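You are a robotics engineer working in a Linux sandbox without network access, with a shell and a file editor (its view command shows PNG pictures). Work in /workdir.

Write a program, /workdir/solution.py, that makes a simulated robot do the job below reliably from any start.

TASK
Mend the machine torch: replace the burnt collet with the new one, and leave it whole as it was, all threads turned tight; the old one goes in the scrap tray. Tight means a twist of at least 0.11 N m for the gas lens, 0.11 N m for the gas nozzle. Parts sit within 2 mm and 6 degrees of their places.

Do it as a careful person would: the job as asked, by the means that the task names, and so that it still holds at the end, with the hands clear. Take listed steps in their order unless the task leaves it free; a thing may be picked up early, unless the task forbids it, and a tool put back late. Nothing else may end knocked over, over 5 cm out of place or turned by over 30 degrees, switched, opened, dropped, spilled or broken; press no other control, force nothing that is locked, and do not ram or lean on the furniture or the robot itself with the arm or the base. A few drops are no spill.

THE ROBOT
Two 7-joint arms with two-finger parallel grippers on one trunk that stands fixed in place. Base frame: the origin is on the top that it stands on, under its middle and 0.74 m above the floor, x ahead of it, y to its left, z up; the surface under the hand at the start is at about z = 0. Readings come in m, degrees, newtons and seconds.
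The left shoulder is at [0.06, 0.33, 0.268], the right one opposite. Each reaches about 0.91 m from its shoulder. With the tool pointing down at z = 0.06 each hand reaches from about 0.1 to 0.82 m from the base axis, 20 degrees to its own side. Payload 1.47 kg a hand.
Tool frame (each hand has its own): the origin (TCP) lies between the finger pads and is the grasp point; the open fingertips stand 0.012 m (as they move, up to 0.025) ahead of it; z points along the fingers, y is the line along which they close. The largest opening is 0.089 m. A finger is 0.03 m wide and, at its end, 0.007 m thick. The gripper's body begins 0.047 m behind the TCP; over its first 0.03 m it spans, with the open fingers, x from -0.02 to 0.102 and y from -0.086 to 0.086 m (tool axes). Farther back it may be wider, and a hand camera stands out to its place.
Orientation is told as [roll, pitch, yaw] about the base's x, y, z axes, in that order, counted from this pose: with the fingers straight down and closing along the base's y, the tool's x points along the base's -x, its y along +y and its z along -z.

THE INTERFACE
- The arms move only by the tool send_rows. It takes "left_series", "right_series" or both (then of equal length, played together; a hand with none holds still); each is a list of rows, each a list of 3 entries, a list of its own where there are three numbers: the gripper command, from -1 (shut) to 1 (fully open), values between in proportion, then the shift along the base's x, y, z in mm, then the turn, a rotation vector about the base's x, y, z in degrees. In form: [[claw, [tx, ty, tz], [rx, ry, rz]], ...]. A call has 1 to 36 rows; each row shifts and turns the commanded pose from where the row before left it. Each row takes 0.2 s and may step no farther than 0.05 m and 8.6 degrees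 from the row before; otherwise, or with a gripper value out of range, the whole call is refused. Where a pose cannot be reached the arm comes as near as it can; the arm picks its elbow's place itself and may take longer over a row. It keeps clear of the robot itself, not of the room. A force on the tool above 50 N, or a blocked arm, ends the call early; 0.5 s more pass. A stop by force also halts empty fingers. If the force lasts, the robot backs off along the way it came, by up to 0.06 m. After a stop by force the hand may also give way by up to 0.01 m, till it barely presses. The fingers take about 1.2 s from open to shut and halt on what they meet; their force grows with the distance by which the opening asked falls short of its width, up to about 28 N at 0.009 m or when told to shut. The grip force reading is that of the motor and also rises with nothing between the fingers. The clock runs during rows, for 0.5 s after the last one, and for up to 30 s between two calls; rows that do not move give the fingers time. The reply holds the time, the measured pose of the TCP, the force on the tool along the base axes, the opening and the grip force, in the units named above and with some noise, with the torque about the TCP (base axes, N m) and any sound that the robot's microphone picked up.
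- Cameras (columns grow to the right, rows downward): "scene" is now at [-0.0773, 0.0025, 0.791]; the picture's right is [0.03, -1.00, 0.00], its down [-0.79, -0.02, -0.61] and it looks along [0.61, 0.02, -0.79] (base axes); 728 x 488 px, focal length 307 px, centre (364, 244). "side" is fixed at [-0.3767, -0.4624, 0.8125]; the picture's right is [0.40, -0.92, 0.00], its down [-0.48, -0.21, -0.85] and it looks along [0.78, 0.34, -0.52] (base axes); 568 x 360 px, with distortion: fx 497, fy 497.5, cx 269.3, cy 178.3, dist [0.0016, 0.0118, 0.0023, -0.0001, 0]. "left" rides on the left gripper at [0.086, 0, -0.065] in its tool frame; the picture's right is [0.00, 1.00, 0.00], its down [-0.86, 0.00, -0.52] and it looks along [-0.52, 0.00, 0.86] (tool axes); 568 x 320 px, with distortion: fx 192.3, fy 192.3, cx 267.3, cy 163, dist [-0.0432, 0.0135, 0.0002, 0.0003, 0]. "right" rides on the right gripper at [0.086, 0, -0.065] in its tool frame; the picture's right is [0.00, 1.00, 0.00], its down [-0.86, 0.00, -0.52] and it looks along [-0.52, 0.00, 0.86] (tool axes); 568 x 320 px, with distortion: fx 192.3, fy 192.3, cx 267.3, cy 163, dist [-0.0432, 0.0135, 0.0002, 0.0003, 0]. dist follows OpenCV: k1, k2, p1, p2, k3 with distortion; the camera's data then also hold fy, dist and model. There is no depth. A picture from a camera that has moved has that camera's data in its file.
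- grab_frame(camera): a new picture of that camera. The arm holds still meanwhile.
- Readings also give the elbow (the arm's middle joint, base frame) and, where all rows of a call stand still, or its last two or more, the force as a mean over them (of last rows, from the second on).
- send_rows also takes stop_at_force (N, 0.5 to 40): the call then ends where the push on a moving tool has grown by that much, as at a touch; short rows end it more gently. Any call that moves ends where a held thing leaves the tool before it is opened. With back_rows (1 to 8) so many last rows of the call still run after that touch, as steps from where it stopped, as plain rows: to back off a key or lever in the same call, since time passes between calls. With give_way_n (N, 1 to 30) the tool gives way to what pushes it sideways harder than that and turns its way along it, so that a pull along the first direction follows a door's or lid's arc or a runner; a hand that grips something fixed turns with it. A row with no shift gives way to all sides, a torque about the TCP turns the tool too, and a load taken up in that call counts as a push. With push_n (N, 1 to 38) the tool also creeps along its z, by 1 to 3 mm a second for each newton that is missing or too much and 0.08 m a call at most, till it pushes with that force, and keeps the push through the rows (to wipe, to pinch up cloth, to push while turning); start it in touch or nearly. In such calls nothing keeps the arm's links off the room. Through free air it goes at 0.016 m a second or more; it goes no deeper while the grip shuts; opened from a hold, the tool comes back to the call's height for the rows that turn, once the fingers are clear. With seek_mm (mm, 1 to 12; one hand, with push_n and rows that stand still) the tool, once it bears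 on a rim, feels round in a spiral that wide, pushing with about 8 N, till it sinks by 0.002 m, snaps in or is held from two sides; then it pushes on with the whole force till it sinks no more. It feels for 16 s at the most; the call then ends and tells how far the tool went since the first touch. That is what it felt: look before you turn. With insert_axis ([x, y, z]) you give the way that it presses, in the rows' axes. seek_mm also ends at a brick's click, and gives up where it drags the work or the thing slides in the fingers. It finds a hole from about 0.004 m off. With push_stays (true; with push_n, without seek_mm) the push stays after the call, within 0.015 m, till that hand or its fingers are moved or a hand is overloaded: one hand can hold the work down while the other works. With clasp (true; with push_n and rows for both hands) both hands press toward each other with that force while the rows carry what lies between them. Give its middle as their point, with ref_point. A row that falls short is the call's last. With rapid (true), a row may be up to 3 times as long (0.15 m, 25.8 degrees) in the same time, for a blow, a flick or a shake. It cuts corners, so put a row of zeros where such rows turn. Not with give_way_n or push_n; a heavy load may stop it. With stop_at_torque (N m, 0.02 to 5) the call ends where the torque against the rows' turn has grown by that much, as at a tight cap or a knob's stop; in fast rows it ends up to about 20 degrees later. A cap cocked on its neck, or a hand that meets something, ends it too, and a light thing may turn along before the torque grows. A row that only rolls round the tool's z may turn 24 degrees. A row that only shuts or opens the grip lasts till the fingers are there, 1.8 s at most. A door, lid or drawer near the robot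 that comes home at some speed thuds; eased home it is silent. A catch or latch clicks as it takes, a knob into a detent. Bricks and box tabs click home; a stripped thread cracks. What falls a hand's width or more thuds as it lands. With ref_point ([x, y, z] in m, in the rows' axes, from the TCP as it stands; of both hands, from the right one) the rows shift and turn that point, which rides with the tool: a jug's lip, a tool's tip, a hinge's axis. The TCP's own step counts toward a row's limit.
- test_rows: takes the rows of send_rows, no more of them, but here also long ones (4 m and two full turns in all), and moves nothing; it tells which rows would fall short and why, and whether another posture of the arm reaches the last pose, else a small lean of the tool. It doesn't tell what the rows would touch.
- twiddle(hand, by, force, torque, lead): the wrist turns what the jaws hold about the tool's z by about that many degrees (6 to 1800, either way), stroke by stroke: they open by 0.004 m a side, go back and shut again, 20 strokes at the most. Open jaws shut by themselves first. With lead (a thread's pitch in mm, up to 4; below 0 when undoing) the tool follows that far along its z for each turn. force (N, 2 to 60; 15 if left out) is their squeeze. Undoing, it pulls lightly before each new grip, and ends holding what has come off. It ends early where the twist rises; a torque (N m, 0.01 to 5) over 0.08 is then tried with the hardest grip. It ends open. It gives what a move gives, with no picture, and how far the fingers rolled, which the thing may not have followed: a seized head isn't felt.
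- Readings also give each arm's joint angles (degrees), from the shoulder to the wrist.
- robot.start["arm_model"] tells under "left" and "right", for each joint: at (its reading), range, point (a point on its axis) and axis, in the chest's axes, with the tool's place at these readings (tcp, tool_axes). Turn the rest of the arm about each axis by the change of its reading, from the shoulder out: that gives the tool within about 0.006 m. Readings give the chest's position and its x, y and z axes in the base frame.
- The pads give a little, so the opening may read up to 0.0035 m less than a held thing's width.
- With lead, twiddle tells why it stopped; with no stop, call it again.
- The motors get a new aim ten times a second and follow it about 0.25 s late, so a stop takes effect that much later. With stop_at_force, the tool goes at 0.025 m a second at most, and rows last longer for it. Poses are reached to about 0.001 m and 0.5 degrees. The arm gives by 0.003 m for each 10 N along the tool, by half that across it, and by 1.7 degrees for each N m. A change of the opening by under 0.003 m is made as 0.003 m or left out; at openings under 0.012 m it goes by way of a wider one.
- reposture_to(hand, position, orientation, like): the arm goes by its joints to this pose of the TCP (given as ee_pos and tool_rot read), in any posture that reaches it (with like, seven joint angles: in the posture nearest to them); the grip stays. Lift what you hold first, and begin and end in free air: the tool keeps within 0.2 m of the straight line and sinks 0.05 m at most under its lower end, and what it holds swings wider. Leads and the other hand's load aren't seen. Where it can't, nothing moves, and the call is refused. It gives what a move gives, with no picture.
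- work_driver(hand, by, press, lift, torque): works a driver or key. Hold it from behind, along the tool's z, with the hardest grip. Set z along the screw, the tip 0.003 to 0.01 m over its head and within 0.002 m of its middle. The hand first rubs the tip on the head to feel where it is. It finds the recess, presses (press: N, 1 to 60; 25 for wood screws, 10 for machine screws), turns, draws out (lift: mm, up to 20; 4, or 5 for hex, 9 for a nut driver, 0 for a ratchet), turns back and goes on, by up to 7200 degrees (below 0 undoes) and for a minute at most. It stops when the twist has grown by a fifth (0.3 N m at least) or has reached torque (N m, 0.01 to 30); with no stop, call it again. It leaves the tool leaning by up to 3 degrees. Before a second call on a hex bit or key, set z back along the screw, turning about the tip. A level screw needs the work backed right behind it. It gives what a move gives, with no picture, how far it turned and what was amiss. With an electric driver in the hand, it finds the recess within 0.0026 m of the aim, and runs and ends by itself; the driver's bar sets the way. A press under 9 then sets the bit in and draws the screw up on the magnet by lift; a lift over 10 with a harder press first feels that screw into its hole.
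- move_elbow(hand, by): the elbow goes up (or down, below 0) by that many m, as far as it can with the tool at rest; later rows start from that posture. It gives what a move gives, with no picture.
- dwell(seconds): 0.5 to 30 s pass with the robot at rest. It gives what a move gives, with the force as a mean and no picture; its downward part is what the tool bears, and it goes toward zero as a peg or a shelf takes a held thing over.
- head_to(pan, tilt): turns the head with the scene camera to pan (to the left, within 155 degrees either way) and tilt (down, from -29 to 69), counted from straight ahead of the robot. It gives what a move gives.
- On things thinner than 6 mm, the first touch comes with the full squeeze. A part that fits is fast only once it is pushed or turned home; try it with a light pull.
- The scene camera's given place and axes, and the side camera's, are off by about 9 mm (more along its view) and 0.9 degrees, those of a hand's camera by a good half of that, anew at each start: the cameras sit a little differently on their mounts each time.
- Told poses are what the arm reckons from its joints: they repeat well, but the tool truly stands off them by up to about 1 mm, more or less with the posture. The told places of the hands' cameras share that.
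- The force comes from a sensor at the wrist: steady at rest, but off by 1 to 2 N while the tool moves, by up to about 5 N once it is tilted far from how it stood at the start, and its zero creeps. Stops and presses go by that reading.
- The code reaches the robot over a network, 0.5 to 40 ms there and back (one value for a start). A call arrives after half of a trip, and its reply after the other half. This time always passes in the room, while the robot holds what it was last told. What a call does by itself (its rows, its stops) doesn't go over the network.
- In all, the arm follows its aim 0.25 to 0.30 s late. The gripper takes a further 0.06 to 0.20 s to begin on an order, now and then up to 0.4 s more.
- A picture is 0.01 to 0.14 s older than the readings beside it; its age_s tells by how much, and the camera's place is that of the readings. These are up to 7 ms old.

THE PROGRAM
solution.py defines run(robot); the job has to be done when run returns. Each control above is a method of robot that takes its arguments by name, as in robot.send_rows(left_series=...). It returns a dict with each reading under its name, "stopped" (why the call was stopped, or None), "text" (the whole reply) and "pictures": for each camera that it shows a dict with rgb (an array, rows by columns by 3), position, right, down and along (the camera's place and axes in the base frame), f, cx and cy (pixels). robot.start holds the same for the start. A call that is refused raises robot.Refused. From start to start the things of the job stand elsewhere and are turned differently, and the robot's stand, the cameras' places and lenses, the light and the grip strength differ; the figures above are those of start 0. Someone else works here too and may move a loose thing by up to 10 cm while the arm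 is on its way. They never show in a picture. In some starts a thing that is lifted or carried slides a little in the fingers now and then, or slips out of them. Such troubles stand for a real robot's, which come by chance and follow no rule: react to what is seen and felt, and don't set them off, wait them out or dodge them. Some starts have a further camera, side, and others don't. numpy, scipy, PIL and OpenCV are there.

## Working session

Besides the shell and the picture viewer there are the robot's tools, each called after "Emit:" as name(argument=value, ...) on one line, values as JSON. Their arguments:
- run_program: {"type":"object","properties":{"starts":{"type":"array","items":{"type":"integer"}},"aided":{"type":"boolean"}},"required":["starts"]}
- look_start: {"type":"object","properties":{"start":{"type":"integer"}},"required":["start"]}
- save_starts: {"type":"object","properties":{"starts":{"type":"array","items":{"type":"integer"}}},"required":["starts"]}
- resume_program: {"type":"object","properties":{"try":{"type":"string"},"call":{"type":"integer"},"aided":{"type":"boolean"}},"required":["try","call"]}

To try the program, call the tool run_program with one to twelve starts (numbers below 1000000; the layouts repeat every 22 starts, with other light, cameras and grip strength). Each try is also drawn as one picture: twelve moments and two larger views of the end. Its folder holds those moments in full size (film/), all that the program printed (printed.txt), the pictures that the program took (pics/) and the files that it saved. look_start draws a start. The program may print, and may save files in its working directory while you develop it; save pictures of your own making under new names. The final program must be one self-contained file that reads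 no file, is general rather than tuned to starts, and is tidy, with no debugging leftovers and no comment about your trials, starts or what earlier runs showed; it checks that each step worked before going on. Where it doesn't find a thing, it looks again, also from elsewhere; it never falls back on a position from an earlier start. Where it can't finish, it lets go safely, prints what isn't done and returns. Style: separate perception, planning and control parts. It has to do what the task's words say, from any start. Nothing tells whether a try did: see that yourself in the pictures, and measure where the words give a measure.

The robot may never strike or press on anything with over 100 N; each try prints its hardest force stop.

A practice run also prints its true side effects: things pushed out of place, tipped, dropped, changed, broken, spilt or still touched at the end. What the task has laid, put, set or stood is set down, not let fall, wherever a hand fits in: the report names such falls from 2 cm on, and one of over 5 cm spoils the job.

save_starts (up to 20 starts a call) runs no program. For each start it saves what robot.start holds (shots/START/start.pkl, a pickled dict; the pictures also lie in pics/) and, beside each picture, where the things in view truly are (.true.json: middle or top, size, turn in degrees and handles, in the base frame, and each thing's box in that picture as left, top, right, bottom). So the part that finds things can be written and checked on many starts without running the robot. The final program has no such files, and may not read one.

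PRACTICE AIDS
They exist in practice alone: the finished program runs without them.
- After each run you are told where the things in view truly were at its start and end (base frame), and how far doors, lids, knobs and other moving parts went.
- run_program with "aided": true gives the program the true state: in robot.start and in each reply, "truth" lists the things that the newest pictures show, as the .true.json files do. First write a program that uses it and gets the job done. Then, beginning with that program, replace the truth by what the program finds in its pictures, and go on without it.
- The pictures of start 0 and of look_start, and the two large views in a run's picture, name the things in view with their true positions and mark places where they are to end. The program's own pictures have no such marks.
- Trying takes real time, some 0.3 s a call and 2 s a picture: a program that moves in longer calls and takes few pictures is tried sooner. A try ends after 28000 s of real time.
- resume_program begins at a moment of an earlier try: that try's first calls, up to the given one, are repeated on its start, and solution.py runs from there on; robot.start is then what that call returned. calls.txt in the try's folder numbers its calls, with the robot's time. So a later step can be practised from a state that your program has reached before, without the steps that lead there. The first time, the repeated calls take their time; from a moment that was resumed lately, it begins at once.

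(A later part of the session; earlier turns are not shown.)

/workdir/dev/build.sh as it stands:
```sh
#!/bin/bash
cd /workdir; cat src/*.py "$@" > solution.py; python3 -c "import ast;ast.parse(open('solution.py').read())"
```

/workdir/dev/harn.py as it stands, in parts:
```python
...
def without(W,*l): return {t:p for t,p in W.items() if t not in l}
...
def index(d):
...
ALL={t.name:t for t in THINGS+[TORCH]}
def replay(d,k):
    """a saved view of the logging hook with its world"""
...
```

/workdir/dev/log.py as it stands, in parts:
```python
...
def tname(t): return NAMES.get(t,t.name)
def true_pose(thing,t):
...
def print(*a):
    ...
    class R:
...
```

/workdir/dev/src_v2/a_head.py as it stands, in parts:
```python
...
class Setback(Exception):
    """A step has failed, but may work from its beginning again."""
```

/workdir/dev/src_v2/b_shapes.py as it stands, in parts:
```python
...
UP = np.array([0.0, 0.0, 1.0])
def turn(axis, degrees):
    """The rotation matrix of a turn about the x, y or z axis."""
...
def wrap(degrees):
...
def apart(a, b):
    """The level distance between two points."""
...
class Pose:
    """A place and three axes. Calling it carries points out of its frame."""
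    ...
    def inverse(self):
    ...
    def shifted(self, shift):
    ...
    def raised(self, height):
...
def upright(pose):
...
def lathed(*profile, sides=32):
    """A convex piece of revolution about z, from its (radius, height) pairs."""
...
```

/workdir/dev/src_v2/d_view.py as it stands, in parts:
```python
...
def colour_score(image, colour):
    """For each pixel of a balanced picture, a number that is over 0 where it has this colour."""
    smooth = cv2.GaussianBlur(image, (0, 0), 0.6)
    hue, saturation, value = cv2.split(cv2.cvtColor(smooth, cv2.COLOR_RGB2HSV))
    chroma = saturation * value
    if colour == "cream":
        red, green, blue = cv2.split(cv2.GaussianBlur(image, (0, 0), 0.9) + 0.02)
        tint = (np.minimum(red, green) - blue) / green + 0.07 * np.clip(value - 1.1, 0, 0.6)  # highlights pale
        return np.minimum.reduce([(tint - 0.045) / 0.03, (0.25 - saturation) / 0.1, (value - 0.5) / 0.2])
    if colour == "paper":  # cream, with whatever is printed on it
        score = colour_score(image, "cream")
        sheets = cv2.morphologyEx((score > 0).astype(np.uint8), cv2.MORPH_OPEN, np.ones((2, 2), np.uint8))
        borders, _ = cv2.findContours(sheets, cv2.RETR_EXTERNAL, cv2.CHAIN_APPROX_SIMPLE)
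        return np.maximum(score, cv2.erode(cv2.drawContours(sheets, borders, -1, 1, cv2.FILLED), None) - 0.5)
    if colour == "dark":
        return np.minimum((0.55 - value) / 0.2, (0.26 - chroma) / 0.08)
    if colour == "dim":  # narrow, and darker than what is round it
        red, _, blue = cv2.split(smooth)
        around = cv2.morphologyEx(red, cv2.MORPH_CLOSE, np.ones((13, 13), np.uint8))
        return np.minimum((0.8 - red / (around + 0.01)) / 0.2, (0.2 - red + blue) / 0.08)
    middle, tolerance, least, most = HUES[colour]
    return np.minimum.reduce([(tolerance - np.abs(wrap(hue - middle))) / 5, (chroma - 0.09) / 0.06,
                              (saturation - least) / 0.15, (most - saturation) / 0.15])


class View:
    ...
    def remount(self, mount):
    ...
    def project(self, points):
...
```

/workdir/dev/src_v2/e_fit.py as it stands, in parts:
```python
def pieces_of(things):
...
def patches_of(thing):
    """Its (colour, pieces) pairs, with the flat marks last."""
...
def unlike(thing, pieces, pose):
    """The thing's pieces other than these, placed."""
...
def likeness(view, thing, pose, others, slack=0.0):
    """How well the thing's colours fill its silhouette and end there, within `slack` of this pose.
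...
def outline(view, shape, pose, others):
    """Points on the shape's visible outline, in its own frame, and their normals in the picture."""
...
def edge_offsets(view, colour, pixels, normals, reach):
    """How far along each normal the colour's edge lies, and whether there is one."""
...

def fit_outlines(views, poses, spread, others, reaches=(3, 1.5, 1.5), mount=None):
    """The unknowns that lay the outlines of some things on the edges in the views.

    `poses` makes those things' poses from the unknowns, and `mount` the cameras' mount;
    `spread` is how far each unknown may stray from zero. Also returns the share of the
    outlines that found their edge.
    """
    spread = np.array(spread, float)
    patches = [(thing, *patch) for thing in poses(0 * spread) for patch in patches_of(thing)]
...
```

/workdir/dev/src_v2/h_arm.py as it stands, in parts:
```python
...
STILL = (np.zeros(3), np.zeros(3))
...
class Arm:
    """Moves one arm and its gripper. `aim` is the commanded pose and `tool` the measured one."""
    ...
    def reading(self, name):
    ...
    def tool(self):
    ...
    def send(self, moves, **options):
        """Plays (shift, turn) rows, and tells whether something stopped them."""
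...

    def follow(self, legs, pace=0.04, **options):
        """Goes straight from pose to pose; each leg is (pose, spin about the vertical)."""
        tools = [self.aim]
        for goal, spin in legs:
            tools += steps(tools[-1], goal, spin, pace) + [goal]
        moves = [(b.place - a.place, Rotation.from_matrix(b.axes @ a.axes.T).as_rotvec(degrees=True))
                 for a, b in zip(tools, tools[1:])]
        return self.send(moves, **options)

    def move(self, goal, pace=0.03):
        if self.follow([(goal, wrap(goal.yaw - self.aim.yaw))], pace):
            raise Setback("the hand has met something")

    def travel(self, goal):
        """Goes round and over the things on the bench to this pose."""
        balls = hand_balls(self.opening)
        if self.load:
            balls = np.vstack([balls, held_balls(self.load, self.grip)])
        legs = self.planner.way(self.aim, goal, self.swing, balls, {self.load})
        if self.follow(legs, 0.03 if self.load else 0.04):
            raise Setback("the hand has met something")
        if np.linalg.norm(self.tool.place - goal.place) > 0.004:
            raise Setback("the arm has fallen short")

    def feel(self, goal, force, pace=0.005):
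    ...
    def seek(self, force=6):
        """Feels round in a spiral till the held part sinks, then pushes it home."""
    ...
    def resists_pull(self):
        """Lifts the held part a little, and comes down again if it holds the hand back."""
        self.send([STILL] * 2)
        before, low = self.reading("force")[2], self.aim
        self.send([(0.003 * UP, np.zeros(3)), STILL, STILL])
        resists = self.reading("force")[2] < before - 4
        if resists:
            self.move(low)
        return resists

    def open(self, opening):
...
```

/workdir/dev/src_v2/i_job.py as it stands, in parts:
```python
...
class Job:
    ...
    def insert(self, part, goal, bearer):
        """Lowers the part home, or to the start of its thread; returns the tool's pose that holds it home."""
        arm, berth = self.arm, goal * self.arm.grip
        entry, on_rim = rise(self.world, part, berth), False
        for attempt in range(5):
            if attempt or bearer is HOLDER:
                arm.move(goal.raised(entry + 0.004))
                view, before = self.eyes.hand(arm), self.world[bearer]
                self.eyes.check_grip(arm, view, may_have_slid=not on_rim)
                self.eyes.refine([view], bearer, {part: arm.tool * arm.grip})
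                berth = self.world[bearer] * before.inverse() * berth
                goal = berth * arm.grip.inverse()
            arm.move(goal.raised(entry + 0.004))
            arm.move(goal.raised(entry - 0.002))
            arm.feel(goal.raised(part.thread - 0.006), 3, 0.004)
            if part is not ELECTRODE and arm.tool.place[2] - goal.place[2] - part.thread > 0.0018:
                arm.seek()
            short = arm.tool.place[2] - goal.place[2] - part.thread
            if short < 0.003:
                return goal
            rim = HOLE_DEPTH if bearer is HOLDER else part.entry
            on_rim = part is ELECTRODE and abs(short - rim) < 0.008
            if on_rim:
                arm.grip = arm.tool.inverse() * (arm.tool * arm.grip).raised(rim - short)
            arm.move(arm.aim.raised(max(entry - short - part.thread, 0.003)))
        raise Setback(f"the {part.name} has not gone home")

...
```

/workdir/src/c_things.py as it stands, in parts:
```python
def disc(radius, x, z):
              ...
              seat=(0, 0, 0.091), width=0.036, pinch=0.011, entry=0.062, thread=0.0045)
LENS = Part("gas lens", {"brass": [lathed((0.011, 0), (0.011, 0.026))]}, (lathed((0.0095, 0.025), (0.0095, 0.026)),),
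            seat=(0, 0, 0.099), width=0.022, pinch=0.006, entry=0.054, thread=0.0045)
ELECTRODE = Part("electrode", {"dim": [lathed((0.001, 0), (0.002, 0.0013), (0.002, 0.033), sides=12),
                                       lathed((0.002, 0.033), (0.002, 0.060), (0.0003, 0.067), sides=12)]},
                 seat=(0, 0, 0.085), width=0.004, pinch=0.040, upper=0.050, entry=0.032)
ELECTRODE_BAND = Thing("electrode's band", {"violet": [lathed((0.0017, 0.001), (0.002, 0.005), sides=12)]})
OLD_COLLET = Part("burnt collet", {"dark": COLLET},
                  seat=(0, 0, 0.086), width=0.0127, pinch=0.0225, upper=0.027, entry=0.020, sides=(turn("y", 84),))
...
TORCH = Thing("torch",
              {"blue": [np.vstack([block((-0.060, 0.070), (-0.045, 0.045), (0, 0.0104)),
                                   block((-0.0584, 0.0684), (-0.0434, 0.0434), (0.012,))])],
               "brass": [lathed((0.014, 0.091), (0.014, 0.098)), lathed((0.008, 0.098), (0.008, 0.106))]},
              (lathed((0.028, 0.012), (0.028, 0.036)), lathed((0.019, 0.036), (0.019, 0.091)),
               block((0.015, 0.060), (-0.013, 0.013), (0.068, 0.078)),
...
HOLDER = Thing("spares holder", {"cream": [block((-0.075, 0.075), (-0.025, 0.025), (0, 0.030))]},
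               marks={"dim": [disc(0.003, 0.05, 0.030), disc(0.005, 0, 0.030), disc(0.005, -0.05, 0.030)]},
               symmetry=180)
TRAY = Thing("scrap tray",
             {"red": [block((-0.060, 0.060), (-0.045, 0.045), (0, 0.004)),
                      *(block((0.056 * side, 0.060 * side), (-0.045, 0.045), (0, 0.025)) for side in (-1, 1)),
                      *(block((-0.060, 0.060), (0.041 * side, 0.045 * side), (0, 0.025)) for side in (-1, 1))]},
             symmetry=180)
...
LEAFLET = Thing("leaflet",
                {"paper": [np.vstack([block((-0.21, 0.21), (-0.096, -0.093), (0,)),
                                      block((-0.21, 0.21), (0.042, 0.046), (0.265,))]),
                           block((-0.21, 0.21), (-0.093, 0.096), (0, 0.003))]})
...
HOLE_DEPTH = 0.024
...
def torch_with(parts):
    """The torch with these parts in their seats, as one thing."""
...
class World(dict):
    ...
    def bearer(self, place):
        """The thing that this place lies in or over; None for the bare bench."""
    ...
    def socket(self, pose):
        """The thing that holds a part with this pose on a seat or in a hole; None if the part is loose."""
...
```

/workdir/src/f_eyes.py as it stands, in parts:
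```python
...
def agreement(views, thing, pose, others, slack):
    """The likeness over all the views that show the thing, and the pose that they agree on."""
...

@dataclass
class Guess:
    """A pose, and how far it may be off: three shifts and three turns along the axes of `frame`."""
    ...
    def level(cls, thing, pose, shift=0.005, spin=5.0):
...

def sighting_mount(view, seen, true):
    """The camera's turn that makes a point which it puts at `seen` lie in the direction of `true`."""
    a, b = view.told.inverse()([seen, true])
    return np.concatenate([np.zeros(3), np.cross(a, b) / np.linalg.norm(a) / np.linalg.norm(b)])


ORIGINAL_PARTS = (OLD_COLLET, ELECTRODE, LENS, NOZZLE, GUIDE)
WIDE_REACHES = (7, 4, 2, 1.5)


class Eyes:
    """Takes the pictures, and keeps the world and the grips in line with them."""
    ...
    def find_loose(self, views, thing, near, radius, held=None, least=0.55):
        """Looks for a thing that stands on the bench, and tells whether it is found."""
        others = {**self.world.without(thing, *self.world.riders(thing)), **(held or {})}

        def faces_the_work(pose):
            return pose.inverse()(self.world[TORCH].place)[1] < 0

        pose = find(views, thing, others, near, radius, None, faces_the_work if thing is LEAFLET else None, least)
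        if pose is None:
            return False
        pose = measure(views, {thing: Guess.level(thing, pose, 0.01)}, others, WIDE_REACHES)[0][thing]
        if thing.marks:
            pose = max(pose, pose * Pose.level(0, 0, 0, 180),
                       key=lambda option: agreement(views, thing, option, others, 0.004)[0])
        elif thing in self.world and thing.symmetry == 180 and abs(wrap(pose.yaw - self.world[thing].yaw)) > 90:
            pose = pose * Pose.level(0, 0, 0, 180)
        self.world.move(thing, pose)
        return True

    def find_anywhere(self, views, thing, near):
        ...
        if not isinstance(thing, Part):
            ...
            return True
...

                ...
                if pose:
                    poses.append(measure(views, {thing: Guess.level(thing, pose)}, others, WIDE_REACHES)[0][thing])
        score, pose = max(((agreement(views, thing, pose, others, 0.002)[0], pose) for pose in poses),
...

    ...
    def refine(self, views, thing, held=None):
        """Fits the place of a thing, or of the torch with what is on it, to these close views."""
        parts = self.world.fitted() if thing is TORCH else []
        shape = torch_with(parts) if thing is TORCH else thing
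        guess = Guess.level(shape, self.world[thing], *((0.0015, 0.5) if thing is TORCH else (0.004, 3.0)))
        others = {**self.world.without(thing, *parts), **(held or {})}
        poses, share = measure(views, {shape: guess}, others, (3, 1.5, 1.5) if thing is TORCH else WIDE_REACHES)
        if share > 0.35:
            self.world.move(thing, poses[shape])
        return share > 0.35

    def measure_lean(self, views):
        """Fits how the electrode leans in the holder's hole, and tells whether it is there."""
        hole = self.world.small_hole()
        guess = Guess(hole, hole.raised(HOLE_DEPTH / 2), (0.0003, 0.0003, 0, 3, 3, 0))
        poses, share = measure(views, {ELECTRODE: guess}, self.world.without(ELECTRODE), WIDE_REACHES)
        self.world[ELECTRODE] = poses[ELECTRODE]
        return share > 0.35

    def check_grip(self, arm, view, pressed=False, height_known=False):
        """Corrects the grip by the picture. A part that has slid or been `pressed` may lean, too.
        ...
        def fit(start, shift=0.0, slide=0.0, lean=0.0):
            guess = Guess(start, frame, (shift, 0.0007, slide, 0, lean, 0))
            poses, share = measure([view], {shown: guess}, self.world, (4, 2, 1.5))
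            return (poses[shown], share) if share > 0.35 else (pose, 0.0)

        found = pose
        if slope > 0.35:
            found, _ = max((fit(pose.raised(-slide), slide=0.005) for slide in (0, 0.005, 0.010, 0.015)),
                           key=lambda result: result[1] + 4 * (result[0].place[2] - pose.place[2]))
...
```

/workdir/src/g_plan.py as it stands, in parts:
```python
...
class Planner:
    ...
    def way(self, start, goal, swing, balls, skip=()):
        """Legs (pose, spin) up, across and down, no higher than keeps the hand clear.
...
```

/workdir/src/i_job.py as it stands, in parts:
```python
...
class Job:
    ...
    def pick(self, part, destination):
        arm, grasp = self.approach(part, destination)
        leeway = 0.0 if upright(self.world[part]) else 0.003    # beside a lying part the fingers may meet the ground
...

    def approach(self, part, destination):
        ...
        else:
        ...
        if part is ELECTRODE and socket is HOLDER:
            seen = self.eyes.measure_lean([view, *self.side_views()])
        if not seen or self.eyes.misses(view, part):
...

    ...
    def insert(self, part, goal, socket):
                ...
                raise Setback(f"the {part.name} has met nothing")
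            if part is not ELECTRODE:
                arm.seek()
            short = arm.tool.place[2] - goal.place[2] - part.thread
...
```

```bash
cd /workdir; python3 - <<'E'
def edit(p,*pairs):
    s=open(p).read()
    for a,b in pairs:
        assert s.count(a)==1,(p,a,s.count(a))
        s=s.replace(a,b)
    open(p,'w').write(s)
s=open('src/e_fit.py').read()
a=s.index('def fit_outlines(')
s=s[:a]+'''def fit_outline(views, thing, pose_from, spread, others, reaches, mount_from=None):
    """The unknowns that lay a thing's outline on the edges in the views, and the share of it that found one.

    `pose_from` makes the thing's pose from the unknowns, and `mount_from` the cameras' mount;
    `spread` is how far each unknown may stray from zero.
    """
    spread, patches, neighbours = np.array(spread, float), patches_of(thing), pieces_of(others)
    state = np.zeros(len(spread) + len(patches))  # the unknowns, then how much blur swells each patch

    def settle(state):
        unknowns = spread * state[:len(spread)]
        for view in views if mount_from else ():
            view.remount(mount_from(unknowns))
        return unknowns, pose_from(unknowns)

    def misses(state, matches):
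        pose = settle(state)[1]
        return np.concatenate([((view.project(pose(points)) - edges) * normals).sum(1) + 0.5 * state[len(spread) + k]
                               for view, k, points, normals, edges in matches])

    share = 0.0
    for reach in reaches:
        pose, matches, total = settle(state)[1], [], 0
        for k, (colour, shape) in enumerate(patches):
            covers = neighbours + unlike(thing, shape, pose)
            for view in views:
                points, normals = outline(view, shape, pose, covers)
                if len(points):
                    pixels = view.project(pose(points))
                    offsets, found = edge_offsets(view, colour, pixels, normals, reach)
                    edges = pixels + offsets[:, None] * normals
                    matches.append((view, k, points[found], normals[found], edges[found]))
                    total += len(points)
        if sum(len(match[2]) for match in matches) < 10:
            return settle(state)[0], 0.0

        def cost(state):
            gaps = misses(state, matches) / (0.2 * reach)
            return np.concatenate([np.sign(gaps) * np.sqrt(np.log1p(gaps ** 2)), state])

        state = least_squares(cost, state, method="lm", max_nfev=12 * (len(state) + 1)).x
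        share = np.count_nonzero(np.abs(misses(state, matches)) < 0.7) / total
    return settle(state)[0], share


'''
open('src/e_fit.py','w').write(s)
s=open('src/f_eyes.py').read()
a=s.index('@dataclass\nclass Guess'); b=s.index('def sighting_mount')
s=s[:a]+'''NEAR, FAR = (3, 1.5, 1.5), (7, 4, 2, 1.5)      # how many pixels away edges are looked for, round by round


def measure(views, thing, pose, frame, spread, others, reaches=NEAR):
    """A thing's pose fitted to its outline, and the share of that found.

    `spread` is how far the given pose may be off: three shifts and three turns along the axes of `frame`.
    """
    spread = np.array(spread, float)

    def pose_from(unknowns):
        change = np.zeros(6)
        change[spread > 0] = unknowns
        nudge = Pose(change[:3], Rotation.from_rotvec(change[3:], degrees=True).as_matrix())
        return frame * nudge * frame.inverse() * pose

    unknowns, share = fit_outline(views, thing, pose_from, spread[spread > 0], others, reaches)
    return pose_from(unknowns), share


def locate(views, thing, pose, others):
    """The best of several fits of a thing that rests on its ground near this pose, and its share."""
    spread = (0.005, 0.005, 0, 0, 0, 4.0 if thing.symmetry or not upright(pose) else 0)
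    return max((measure(views, thing, start, Pose(start(thing.middle)), spread, others, reaches)
                for start in (pose, agreement(views, thing, pose, others, 0.015)[1]) for reaches in (NEAR, FAR)),
               key=lambda fit: fit[1])


def calibrate(views, thing, pose, others):
    """A hand camera's mount and a thing's pose, from views all round it; also the share of its outline found."""
    def pose_from(unknowns):
        return Pose.level(*pose.place[:2] + unknowns[6:8], 0, pose.yaw + unknowns[8])

    spread = [0.006] * 3 + [0.012] * 3 + [0.01, 0.01, 4.0]
    unknowns, share = fit_outline(views, thing, pose_from, spread, others, (7, 5, *NEAR), lambda values: values[:6])
    return unknowns[:6], pose_from(unknowns), share


'''+s[b:]
open('src/f_eyes.py','w').write(s)
edit('src/f_eyes.py',
('WIDE_REACHES = (7, 4, 2, 1.5)\n',''),
("pose = measure(views, {thing: Guess.level(thing, pose, 0.01)}, others, WIDE_REACHES)[0][thing]","pose = locate(views, thing, pose, others)[0]"),
("poses.append(measure(views, {thing: Guess.level(thing, pose)}, others, WIDE_REACHES)[0][thing])","poses.append(locate(views, thing, pose, others)[0])"),
('''        parts = self.world.fitted() if thing is TORCH else []
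        shape = torch_with(parts) if thing is TORCH else thing
        guess = Guess.level(shape, self.world[thing], *((0.0015, 0.5) if thing is TORCH else (0.004, 3.0)))
        others = {**self.world.without(thing, *parts), **(held or {})}
        poses, share = measure(views, {shape: guess}, others, (3, 1.5, 1.5) if thing is TORCH else WIDE_REACHES)
        if share > 0.35:
            self.world.move(thing, poses[shape])
''','''        pose, parts = self.world[thing], self.world.fitted() if thing is TORCH else []
        others = {**self.world.without(thing, *parts), **(held or {})}
        if thing is TORCH:
            pose, share = measure(views, torch_with(parts), pose, pose, (0.0015, 0.0015, 0, 0, 0, 0.5), others)
        else:
            pose, share = locate(views, thing, pose, others)
        if share > 0.35:
            self.world.move(thing, pose)
'''),
('''        guess = Guess(hole, hole.raised(HOLE_DEPTH / 2), (0.0003, 0.0003, 0, 3, 3, 0))
        poses, share = measure(views, {ELECTRODE: guess}, self.world.without(ELECTRODE), WIDE_REACHES)
        self.world[ELECTRODE] = poses[ELECTRODE]
''','''        self.world[ELECTRODE], share = measure(views, ELECTRODE, hole, hole.raised(HOLE_DEPTH / 2),
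                                               (0.0003, 0.0003, 0, 3, 3, 0), self.world.without(ELECTRODE), FAR)
'''),
('''            guess = Guess(start, frame, (shift, 0.0007, slide, 0, lean, 0))
            poses, share = measure([view], {shown: guess}, self.world, (4, 2, 1.5))
            return (poses[shown], share) if share > 0.35 else (pose, 0.0)

        found = pose
        if slope > 0.35:
            found, _ = max(''','''            spread = (shift, 0.0007, slide, 0, lean, 0)
            fitted, share = measure([view], shown, start, frame, spread, self.world, (4, 2, 1.5))
            return (fitted, share) if share > 0.35 else (pose, 0.0)

        found = pose
        if slope > 0.35:
            found, _ = max('''),
)
edit('src/h_arm.py',
('''    def move(self, goal, pace=0.03):
        if self.follow([(goal, wrap(goal.yaw - self.aim.yaw))], pace):
            raise Setback("the hand has met something")
''','''    def go(self, legs, pace):
        """Follows the legs through free air. A push may have left the robot's aim off; that is made up for."""
        goal = legs[-1][0]
        for _ in range(2):
            if self.follow(legs, pace):
                raise Setback("the hand has met something")
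            miss = np.linalg.norm(self.tool.place - goal.place)
            if miss < 0.0015:
                return
            self.aim, legs = self.tool, [(goal, 0.0)]
        if miss > 0.004:
            raise Setback("the arm has fallen short")

    def move(self, goal):
        self.go([(goal, wrap(goal.yaw - self.aim.yaw))], 0.03)
'''),
('''        legs = self.planner.way(self.aim, goal, self.swing, balls, {self.load})
        if self.follow(legs, 0.03 if self.load else 0.04):
            raise Setback("the hand has met something")
        if np.linalg.norm(self.tool.place - goal.place) > 0.004:
            raise Setback("the arm has fallen short")
''','''        self.go(self.planner.way(self.aim, goal, self.swing, balls, {self.load}), 0.03 if self.load else 0.04)
'''),
('''        before, low = self.reading("force")[2], self.aim
''','''        before = self.reading("force")[2]
'''),
('''            self.move(low)
''','''            self.send([(-0.003 * UP, np.zeros(3)), STILL])
'''),
('def follow(self, legs, pace=0.04, **options)','def follow(self, legs, pace, **options)'),
)
E
cat > /tmp/c.py <<'E'
exec(open('/workdir/dev/harn.py').read())
rng=np.random.default_rng(0); res={}
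def _mid(thing,pose):
    c=np.vstack(thing.shape); return pose((c.min(0)+c.max(0))/2)
for d in sorted(glob.glob('/workdir/runs/02[123]_*')):
    idx=index(d)
    for (k,side,tag,ld),nxt in zip(idx,idx[1:]):
        if tag=='approach' and nxt[3]: th=ALL[nxt[3]]
        elif tag=='approach' and nxt[2]=='side_views': th=HOLDER
        elif tag=='carry' and ld=='burnt collet': th=TRAY
        elif tag=='carry' and ld=='electrode' and k<25: th=HOLDER
        else: continue
        v=replay(d,k)
        if th not in v.world or (isinstance(th,Part) and v.world.socket(v.world[th])): continue
        t=v.r['T'].get(tname(th)); 
        if not t: continue
        true=true_pose(th,t); true=Pose.level(*true.place[:2],0,v.world[th].yaw)
        others={**v.world.without(th),**({v.load:v.tool*v.grip} if v.load else {})}
        out=[];ref=None
        for off in (0,0.003,0.006,0.012):
            a=rng.uniform(0,6.28); p,sh=locate([v],th,true.shifted((off*np.cos(a),off*np.sin(a),0)),others)
            ref=ref or p
            out+=[1000*apart(p.place,(true if off==0 else ref).place),sh]
        res.setdefault(th.name,[]).append((d[-12:],k,np.round(out,2)))
for n,l in res.items():
    A=np.array([x[2] for x in l]); print(n,len(l),'med',np.median(A,0),'min share',A[:,1].min())
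    for x in l:
        if x[2][0]>2.2 or x[2][2::2].max()>0.8: print('    ',*x)
E
time python3 /tmp/c.py
```

```text
spares holder 34 med [0.955 0.94  0.    0.94  0.005 0.94  0.01  0.94 ] min share 0.81
scrap tray 17 med [1.2  0.78 0.02 0.77 0.04 0.78 0.04 0.8 ] min share 0.6
     022_start402 22 [0.28 0.8  0.1  0.8  2.46 0.85 0.09 0.8 ]
     022_start411 27 [0.65 0.78 0.01 0.78 0.02 0.78 1.68 0.87]
     022_start412 22 [1.81 0.75 0.11 0.73 0.54 0.77 6.13 0.8 ]
     022_start415 22 [1.31 0.78 0.01 0.77 4.25 0.84 0.01 0.78]
     023_start401 22 [0.8  0.73 0.01 0.73 5.47 0.73 0.   0.73]
     023_start413 22 [1.2  0.6  0.03 0.6  1.98 0.59 2.16 0.7 ]
     023_start415 22 [0.58 0.75 0.04 0.76 1.97 0.78 1.96 0.79]
new collet 17 med [1.06 0.98 0.01 1.   0.01 0.98 0.01 0.98] min share 0.92
gas lens 17 med [1.09 0.57 0.02 0.57 0.03 0.57 0.02 0.57] min share 0.48
gas nozzle 17 med [1.   0.96 0.01 0.95 0.01 0.97 0.01 0.96] min share 0.73
wire guide 16 med [0.92  0.875 0.    0.875 0.005 0.875 0.005 0.875] min share 0.66
     022_start400 38 [2.36 0.87 0.01 0.87 0.01 0.87 0.01 0.87]
real	1m56.999s
user	1m50.289s
sys	0m0.729s
```

```bash
cd /workdir; cat > /tmp/c.py <<'E'
exec(open('/workdir/dev/harn.py').read())
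res={}
for d in sorted(glob.glob('/workdir/runs/02[123]_*')):
    for k,side,tag,ld in index(d):
        if not(ld and tag=='carry'): continue
        view=replay(d,k); part=view.load; pose0=view.tool*view.grip; shown=ELECTRODE_BAND if part is ELECTRODE else part
        frame=Pose.level(*pose0((0,0,part.pinch)),view.tool.yaw)
        ahead,_,above=(view.camera.place-pose0(shown.middle))@frame.axes; slope=ahead/above
        def fit(start,shift=0.0,slide=0.0,lean=0.0):
            return measure([view],shown,start,frame,(shift,0.0007,slide,0,lean,0),view.world,(4,2,1.5))
        out=[]
        for s in (0.005,0.010):
            # truly slid by s: prior is higher. slide hypothesis = pose0; shift hypothesis = pose0 moved along the ray
            ray=np.array([slope,0,1.0])
            a=fit(pose0,slide=0.005)[1]; b=fit(pose0.shifted(frame.axes@ray*s),shift=0.003)[1]
            # truly shifted: shift hypothesis = pose0; slide hypothesis = moved away along the ray
            c=fit(pose0.shifted(-frame.axes@ray*s),slide=0.005)[1]; e=fit(pose0,shift=0.003)[1]
            out+=[b-a,e-c]
        res.setdefault(ld,[]).append(out)
for n,l in res.items():
    A=np.array(l); print(n,'\n p5',np.percentile(A,5,axis=0).round(2),'med',np.median(A,0).round(2),'p95',np.percentile(A,95,axis=0).round(2))
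E
time python3 /tmp/c.py
```

```text
wire guide 
 p5 [-0.42 -0.18 -0.61  0.06] med [-0.27  0.03 -0.42  0.22] p95 [-0.08  0.18 -0.25  0.37]
gas nozzle 
 p5 [-0.73  0.03 -0.99  0.11] med [-0.49  0.27 -0.86  0.46] p95 [-0.16  0.53 -0.24  0.62]
gas lens 
 p5 [-0.21 -0.02 -0.74 -0.02] med [-0.01  0.11 -0.17  0.14] p95 [ 0.15  0.4  -0.02  0.6 ]
electrode 
 p5 [-0.14 -0.06 -0.12 -0.1 ] med [ 0.01  0.01 -0.02  0.  ] p95 [0.03 0.09 0.08 0.07]
burnt collet 
 p5 [-0.31 -0.01 -0.39  0.  ] med [-0.13  0.02 -0.33  0.18] p95 [ 0.    0.15 -0.23  0.24]
new collet 
 p5 [-0.25 -0.05 -0.37  0.01] med [-0.17  0.02 -0.29  0.1 ] p95 [-0.06  0.19 -0.2   0.21]
real	0m43.153s
user	0m40.649s
sys	0m0.671s
```

```bash
cd /workdir; cat > /tmp/edit.py <<'E'
def edit(p,*pairs):
    s=open(p).read()
    for a,b in pairs:
        assert s.count(a)==1,(p,a,s.count(a))
        s=s.replace(a,b)
    open(p,'w').write(s)
def between(p,a,b,new):
    s=open(p).read(); i=s.index(a); j=s.index(b,i) if b else len(s)
    open(p,'w').write(s[:i]+new+s[j:])
E
cp /tmp/edit.py dev/edit.py; python3 - <<'E'
exec(open('/workdir/dev/edit.py').read())
between('src/f_eyes.py','        found = pose\n        if slope',None,'''        found, share = pose, 0.0
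        if slope > 0.35:
            found, share = max((fit(pose.raised(-slide), slide=0.005) for slide in (0, 0.005, 0.010, 0.015)),
                               key=lambda result: result[1] + 4 * (result[0].place[2] - pose.place[2]))
        shift, lean = slope * (pose.place[2] - found.place[2]), 0.0 if part.thread else 3.0
        shifted, rival = fit(pose.shifted(shift * frame.axes[:, 0]), shift=0.001, lean=lean * pressed)
        if slope < 2 and (height_known or shift < most_shift or rival > share + 0.15):
            found = shifted
        elif lean and shown is part:
            found = fit(found, slide=0.002, lean=lean)[0]
        arm.grip = arm.tool.inverse() * found


''')
E
tail -c 300 src/f_eyes.py; cat > /tmp/a.py <<'E'
exec(open('/workdir/dev/harn.py').read())
from types import SimpleNamespace as NS
res={}
def _mid(thing,pose):
    c=np.vstack(thing.shape); return pose((c.min(0)+c.max(0))/2)
only=sys.argv[1:]
for d in sorted(glob.glob('/workdir/runs/02[123]_*')):
    for k,side,tag,ld in index(d):
        if ld and tag=='carry' and (not only or ld in only):
            v=replay(d,k); t=v.r['T'].get(tname(v.load))
            if not t: continue
            pose=v.tool*v.grip; R=turn('z',-v.tool.yaw)
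            true=R@(t['centre']-_mid(v.load,pose))*1000; out=[]
            for slide in (0,0.004,0.012):
                arm=NS(load=v.load,tool=v.tool,grip=v.tool.inverse()*pose.raised(slide))
                Eyes(None,v.world).check_grip(arm,v); f=v.tool*arm.grip
                e=R@(_mid(v.load,f)-_mid(v.load,pose))*1000
                out+=[e[0],e[2]-true[2]]
            res.setdefault(ld,[]).append((d[-12:],k,true.round(1),t['tilt'],np.round(out,1)))
for ld,l in res.items():
    B=np.array([x[4] for x in l])
    print(ld,'mean',B.mean(0).round(1),'sd',B.std(0).round(1))
    for x in l:
        if np.abs(x[4]).max()>2.4: print('   ',*x)
E
python3 /tmp/a.py "gas lens" "wire guide"
python3 - <<'E'
exec(open('/workdir/dev/edit.py').read())
edit('src/c_things.py',('''(lathed((0.0095, 0.025), (0.0095, 0.026)),),
            seat''','''(lathed((0.0095, 0.025), (0.0095, 0.026)),),
            {"grey": [disc(0.0095, 0, 0.026)]}, seat'''))
edit('src/d_view.py',('''    if colour == "dark":''','''    if colour == "grey":
        return (0.2 - saturation) / 0.15
    if colour == "dark":'''))
E
python3 /tmp/a.py "gas lens"
```

```text
:, 0]), shift=0.001, lean=lean * pressed)
        if slope < 2 and (height_known or shift < most_shift or rival > share + 0.15):
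            found = shifted
        elif lean and shown is part:
            found = fit(found, slide=0.002, lean=lean)[0]
        arm.grip = arm.tool.inverse() * found


wire guide mean [ 0.1  0.1  0.2 -0.2  0.2 -0. ] sd [1.6 0.3 0.6 2.4 0.3 0.8]
    023_start399 39 [ 7.8  0.7 -0.4] 0 [  8.6   0.4  -2.  -13.5   0.7  -3.8]
gas lens mean [-0.2 -0.1  0.3  0.4  0.   0.6] sd [0.7 0.8 1.1 1.5 0.  2.1]
    s/021_start1 15 [ 0.6 -1.2  0.4] 0 [ 0.3 -0.4  4.6  3.6 -0.  -0.6]
    022_start396 15 [-0.3 -0.6 -0.6] 0 [ 0.3  0.6  4.6  4.6 -0.   0.4]
    022_start398 15 [0.2 0.7 0.1] 0 [-0.  -0.1  0.   3.9  0.  11.9]
    022_start411 15 [-1.3  0.4  0.6] 0 [-3.3 -0.6 -0.   2.2  0.   2.2]
    022_start413 15 [1.6 0.4 0.7] 0 [ 0.  -4.1  0.  -1.5  0.  -1.6]
    023_start413 33 [ 1.5  0.1 -0.8] 0 [ 0.  -1.2 -0.  -4.3  0.  -1. ]
gas lens mean [-0.4 -0.   0.   0.3  0.   1.1] sd [0.8 0.4 0.  0.6 0.  4.5]
    022_start411 15 [-1.3  0.4  0.6] 0 [-3.8 -0.6 -0.   2.2  0.   2.2]
    023_start415 33 [ -0.5  -0.4 -14.5] 0 [ 0.   0.1  0.   0.1  0.  26.5]
```

```bash
cd /workdir; sed -i 's/        if thing.marks:/        if thing is HOLDER:/' src/f_eyes.py; cat > /tmp/c.py <<'E'
exec(open('/workdir/dev/harn.py').read())
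res={}
for d in sorted(glob.glob('/workdir/runs/02[123]_*')):
    idx=index(d)
    for prev,(k,side,tag,ld) in zip(idx,idx[1:]):
        if tag not in('put','approach','carry'): continue
        v=replay(d,k); held={v.load:v.tool*v.grip} if v.load else {}
        for th,pose in v.world.without(TORCH,LEAFLET).items():
            just=tag=='put' and prev[3]==th.name
            if just or pose.place[2]<0.002:
                s,w,_=likeness(v,th,pose,{**v.world.without(th),**held},0.005)
                if w>0.15: res.setdefault((th.name,'put' if just else 'seen',str(v.world.bearer(pose.place) and v.world.bearer(pose.place).name) if just else ''),[]).append((round(s,2),d[-12:],k))
for n,l in sorted(res.items()):
    l.sort(); print(n,len(l),'med',l[len(l)//2][0],l[:4])
E
time python3 /tmp/c.py
```

```text
('burnt collet', 'put', 'scrap tray') 17 med 0.74 [(0.69, '022_start405', 23), (0.69, '023_start399', 23), (0.69, '023_start401', 23), (0.72, '022_start398', 23)]
('electrode', 'put', 'spares holder') 17 med 0.74 [(0.65, '022_start413', 20), (0.66, '023_start413', 20), (0.71, '022_start411', 20), (0.72, '023_start399', 20)]
('electrode', 'put', 'torch') 17 med 0.7 [(0.63, '022_start398', 31), (0.63, '022_start411', 36), (0.64, '023_start415', 31), (0.66, '022_start415', 34)]
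('gas lens', 'put', 'None') 17 med 0.74 [(0.7, '022_start412', 16), (0.72, '022_start410', 16), (0.73, '022_start413', 16), (0.73, '023_start399', 16)]
('gas lens', 'seen', '') 151 med 0.69 [(0.31, '022_start405', 24), (0.46, '022_start402', 17), (0.49, '022_start402', 31), (0.56, '022_start402', 21)]
('gas nozzle', 'put', 'None') 17 med 0.92 [(0.88, '022_start400', 13), (0.89, '022_start399', 16), (0.89, 's/021_start1', 13), (0.9, '022_start396', 13)]
('gas nozzle', 'put', 'torch') 17 med 0.63 [(0.58, '022_start410', 38), (0.58, '022_start415', 40), (0.59, '022_start411', 42), (0.59, '023_start415', 37)]
('gas nozzle', 'seen', '') 218 med 0.92 [(0.22, '022_start410', 27), (0.57, '022_start405', 24), (0.7, '022_start402', 17), (0.72, '022_start412', 36)]
('new collet', 'put', 'torch') 17 med 0.89 [(0.88, '022_start396', 26), (0.88, '022_start399', 29), (0.88, '022_start401', 26), (0.88, '022_start402', 26)]
('new collet', 'seen', '') 160 med 0.86 [(0.52, 's/021_start1', 22), (0.55, '022_start405', 20), (0.62, '023_start399', 8), (0.64, '022_start399', 24)]
('scrap tray', 'seen', '') 305 med 0.89 [(0.58, '022_start405', 8), (0.59, '022_start405', 40), (0.64, '022_start405', 13), (0.73, '022_start405', 35)]
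('slotted block', 'seen', '') 341 med 0.73 [(0.53, '022_start405', 12), (0.54, '022_start405', 17), (0.55, '022_start405', 31), (0.56, '022_start400', 33)]
('spares holder', 'seen', '') 367 med 0.9 [(0.47, '022_start411', 29), (0.48, '022_start411', 42), (0.51, '022_start411', 36), (0.67, '022_start411', 32)]
('wire guide', 'put', 'None') 17 med 0.79 [(0.68, '022_start398', 10), (0.69, '022_start411', 10), (0.73, '022_start401', 10), (0.73, '023_start401', 10)]
('wire guide', 'put', 'torch') 16 med 0.78 [(0.0, '023_start399', 40), (0.63, '022_start398', 40), (0.67, '022_start411', 45), (0.71, '022_start401', 40)]
('wire guide', 'seen', '') 380 med 0.78 [(0.54, '022_start415', 37), (0.55, '022_start405', 15), (0.56, '022_start396', 34), (0.56, '022_start405', 32)]
real	0m38.433s
user	0m34.975s
sys	0m3.199s
```

```bash
cd /workdir; python3 - <<'E'
exec(open('/workdir/dev/edit.py').read())
edit('src/i_job.py',('''            if part is not ELECTRODE:
                arm.seek()''','''            if part is not ELECTRODE and arm.tool.place[2] - goal.place[2] - part.thread > 0.0018:
                arm.seek()'''))
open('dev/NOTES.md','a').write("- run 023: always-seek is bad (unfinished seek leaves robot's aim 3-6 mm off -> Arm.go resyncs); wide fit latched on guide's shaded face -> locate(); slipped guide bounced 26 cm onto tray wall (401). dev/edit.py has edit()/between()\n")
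E
dev/build.sh dev/log.py dev/drop.py
```

```text
(no output)
```

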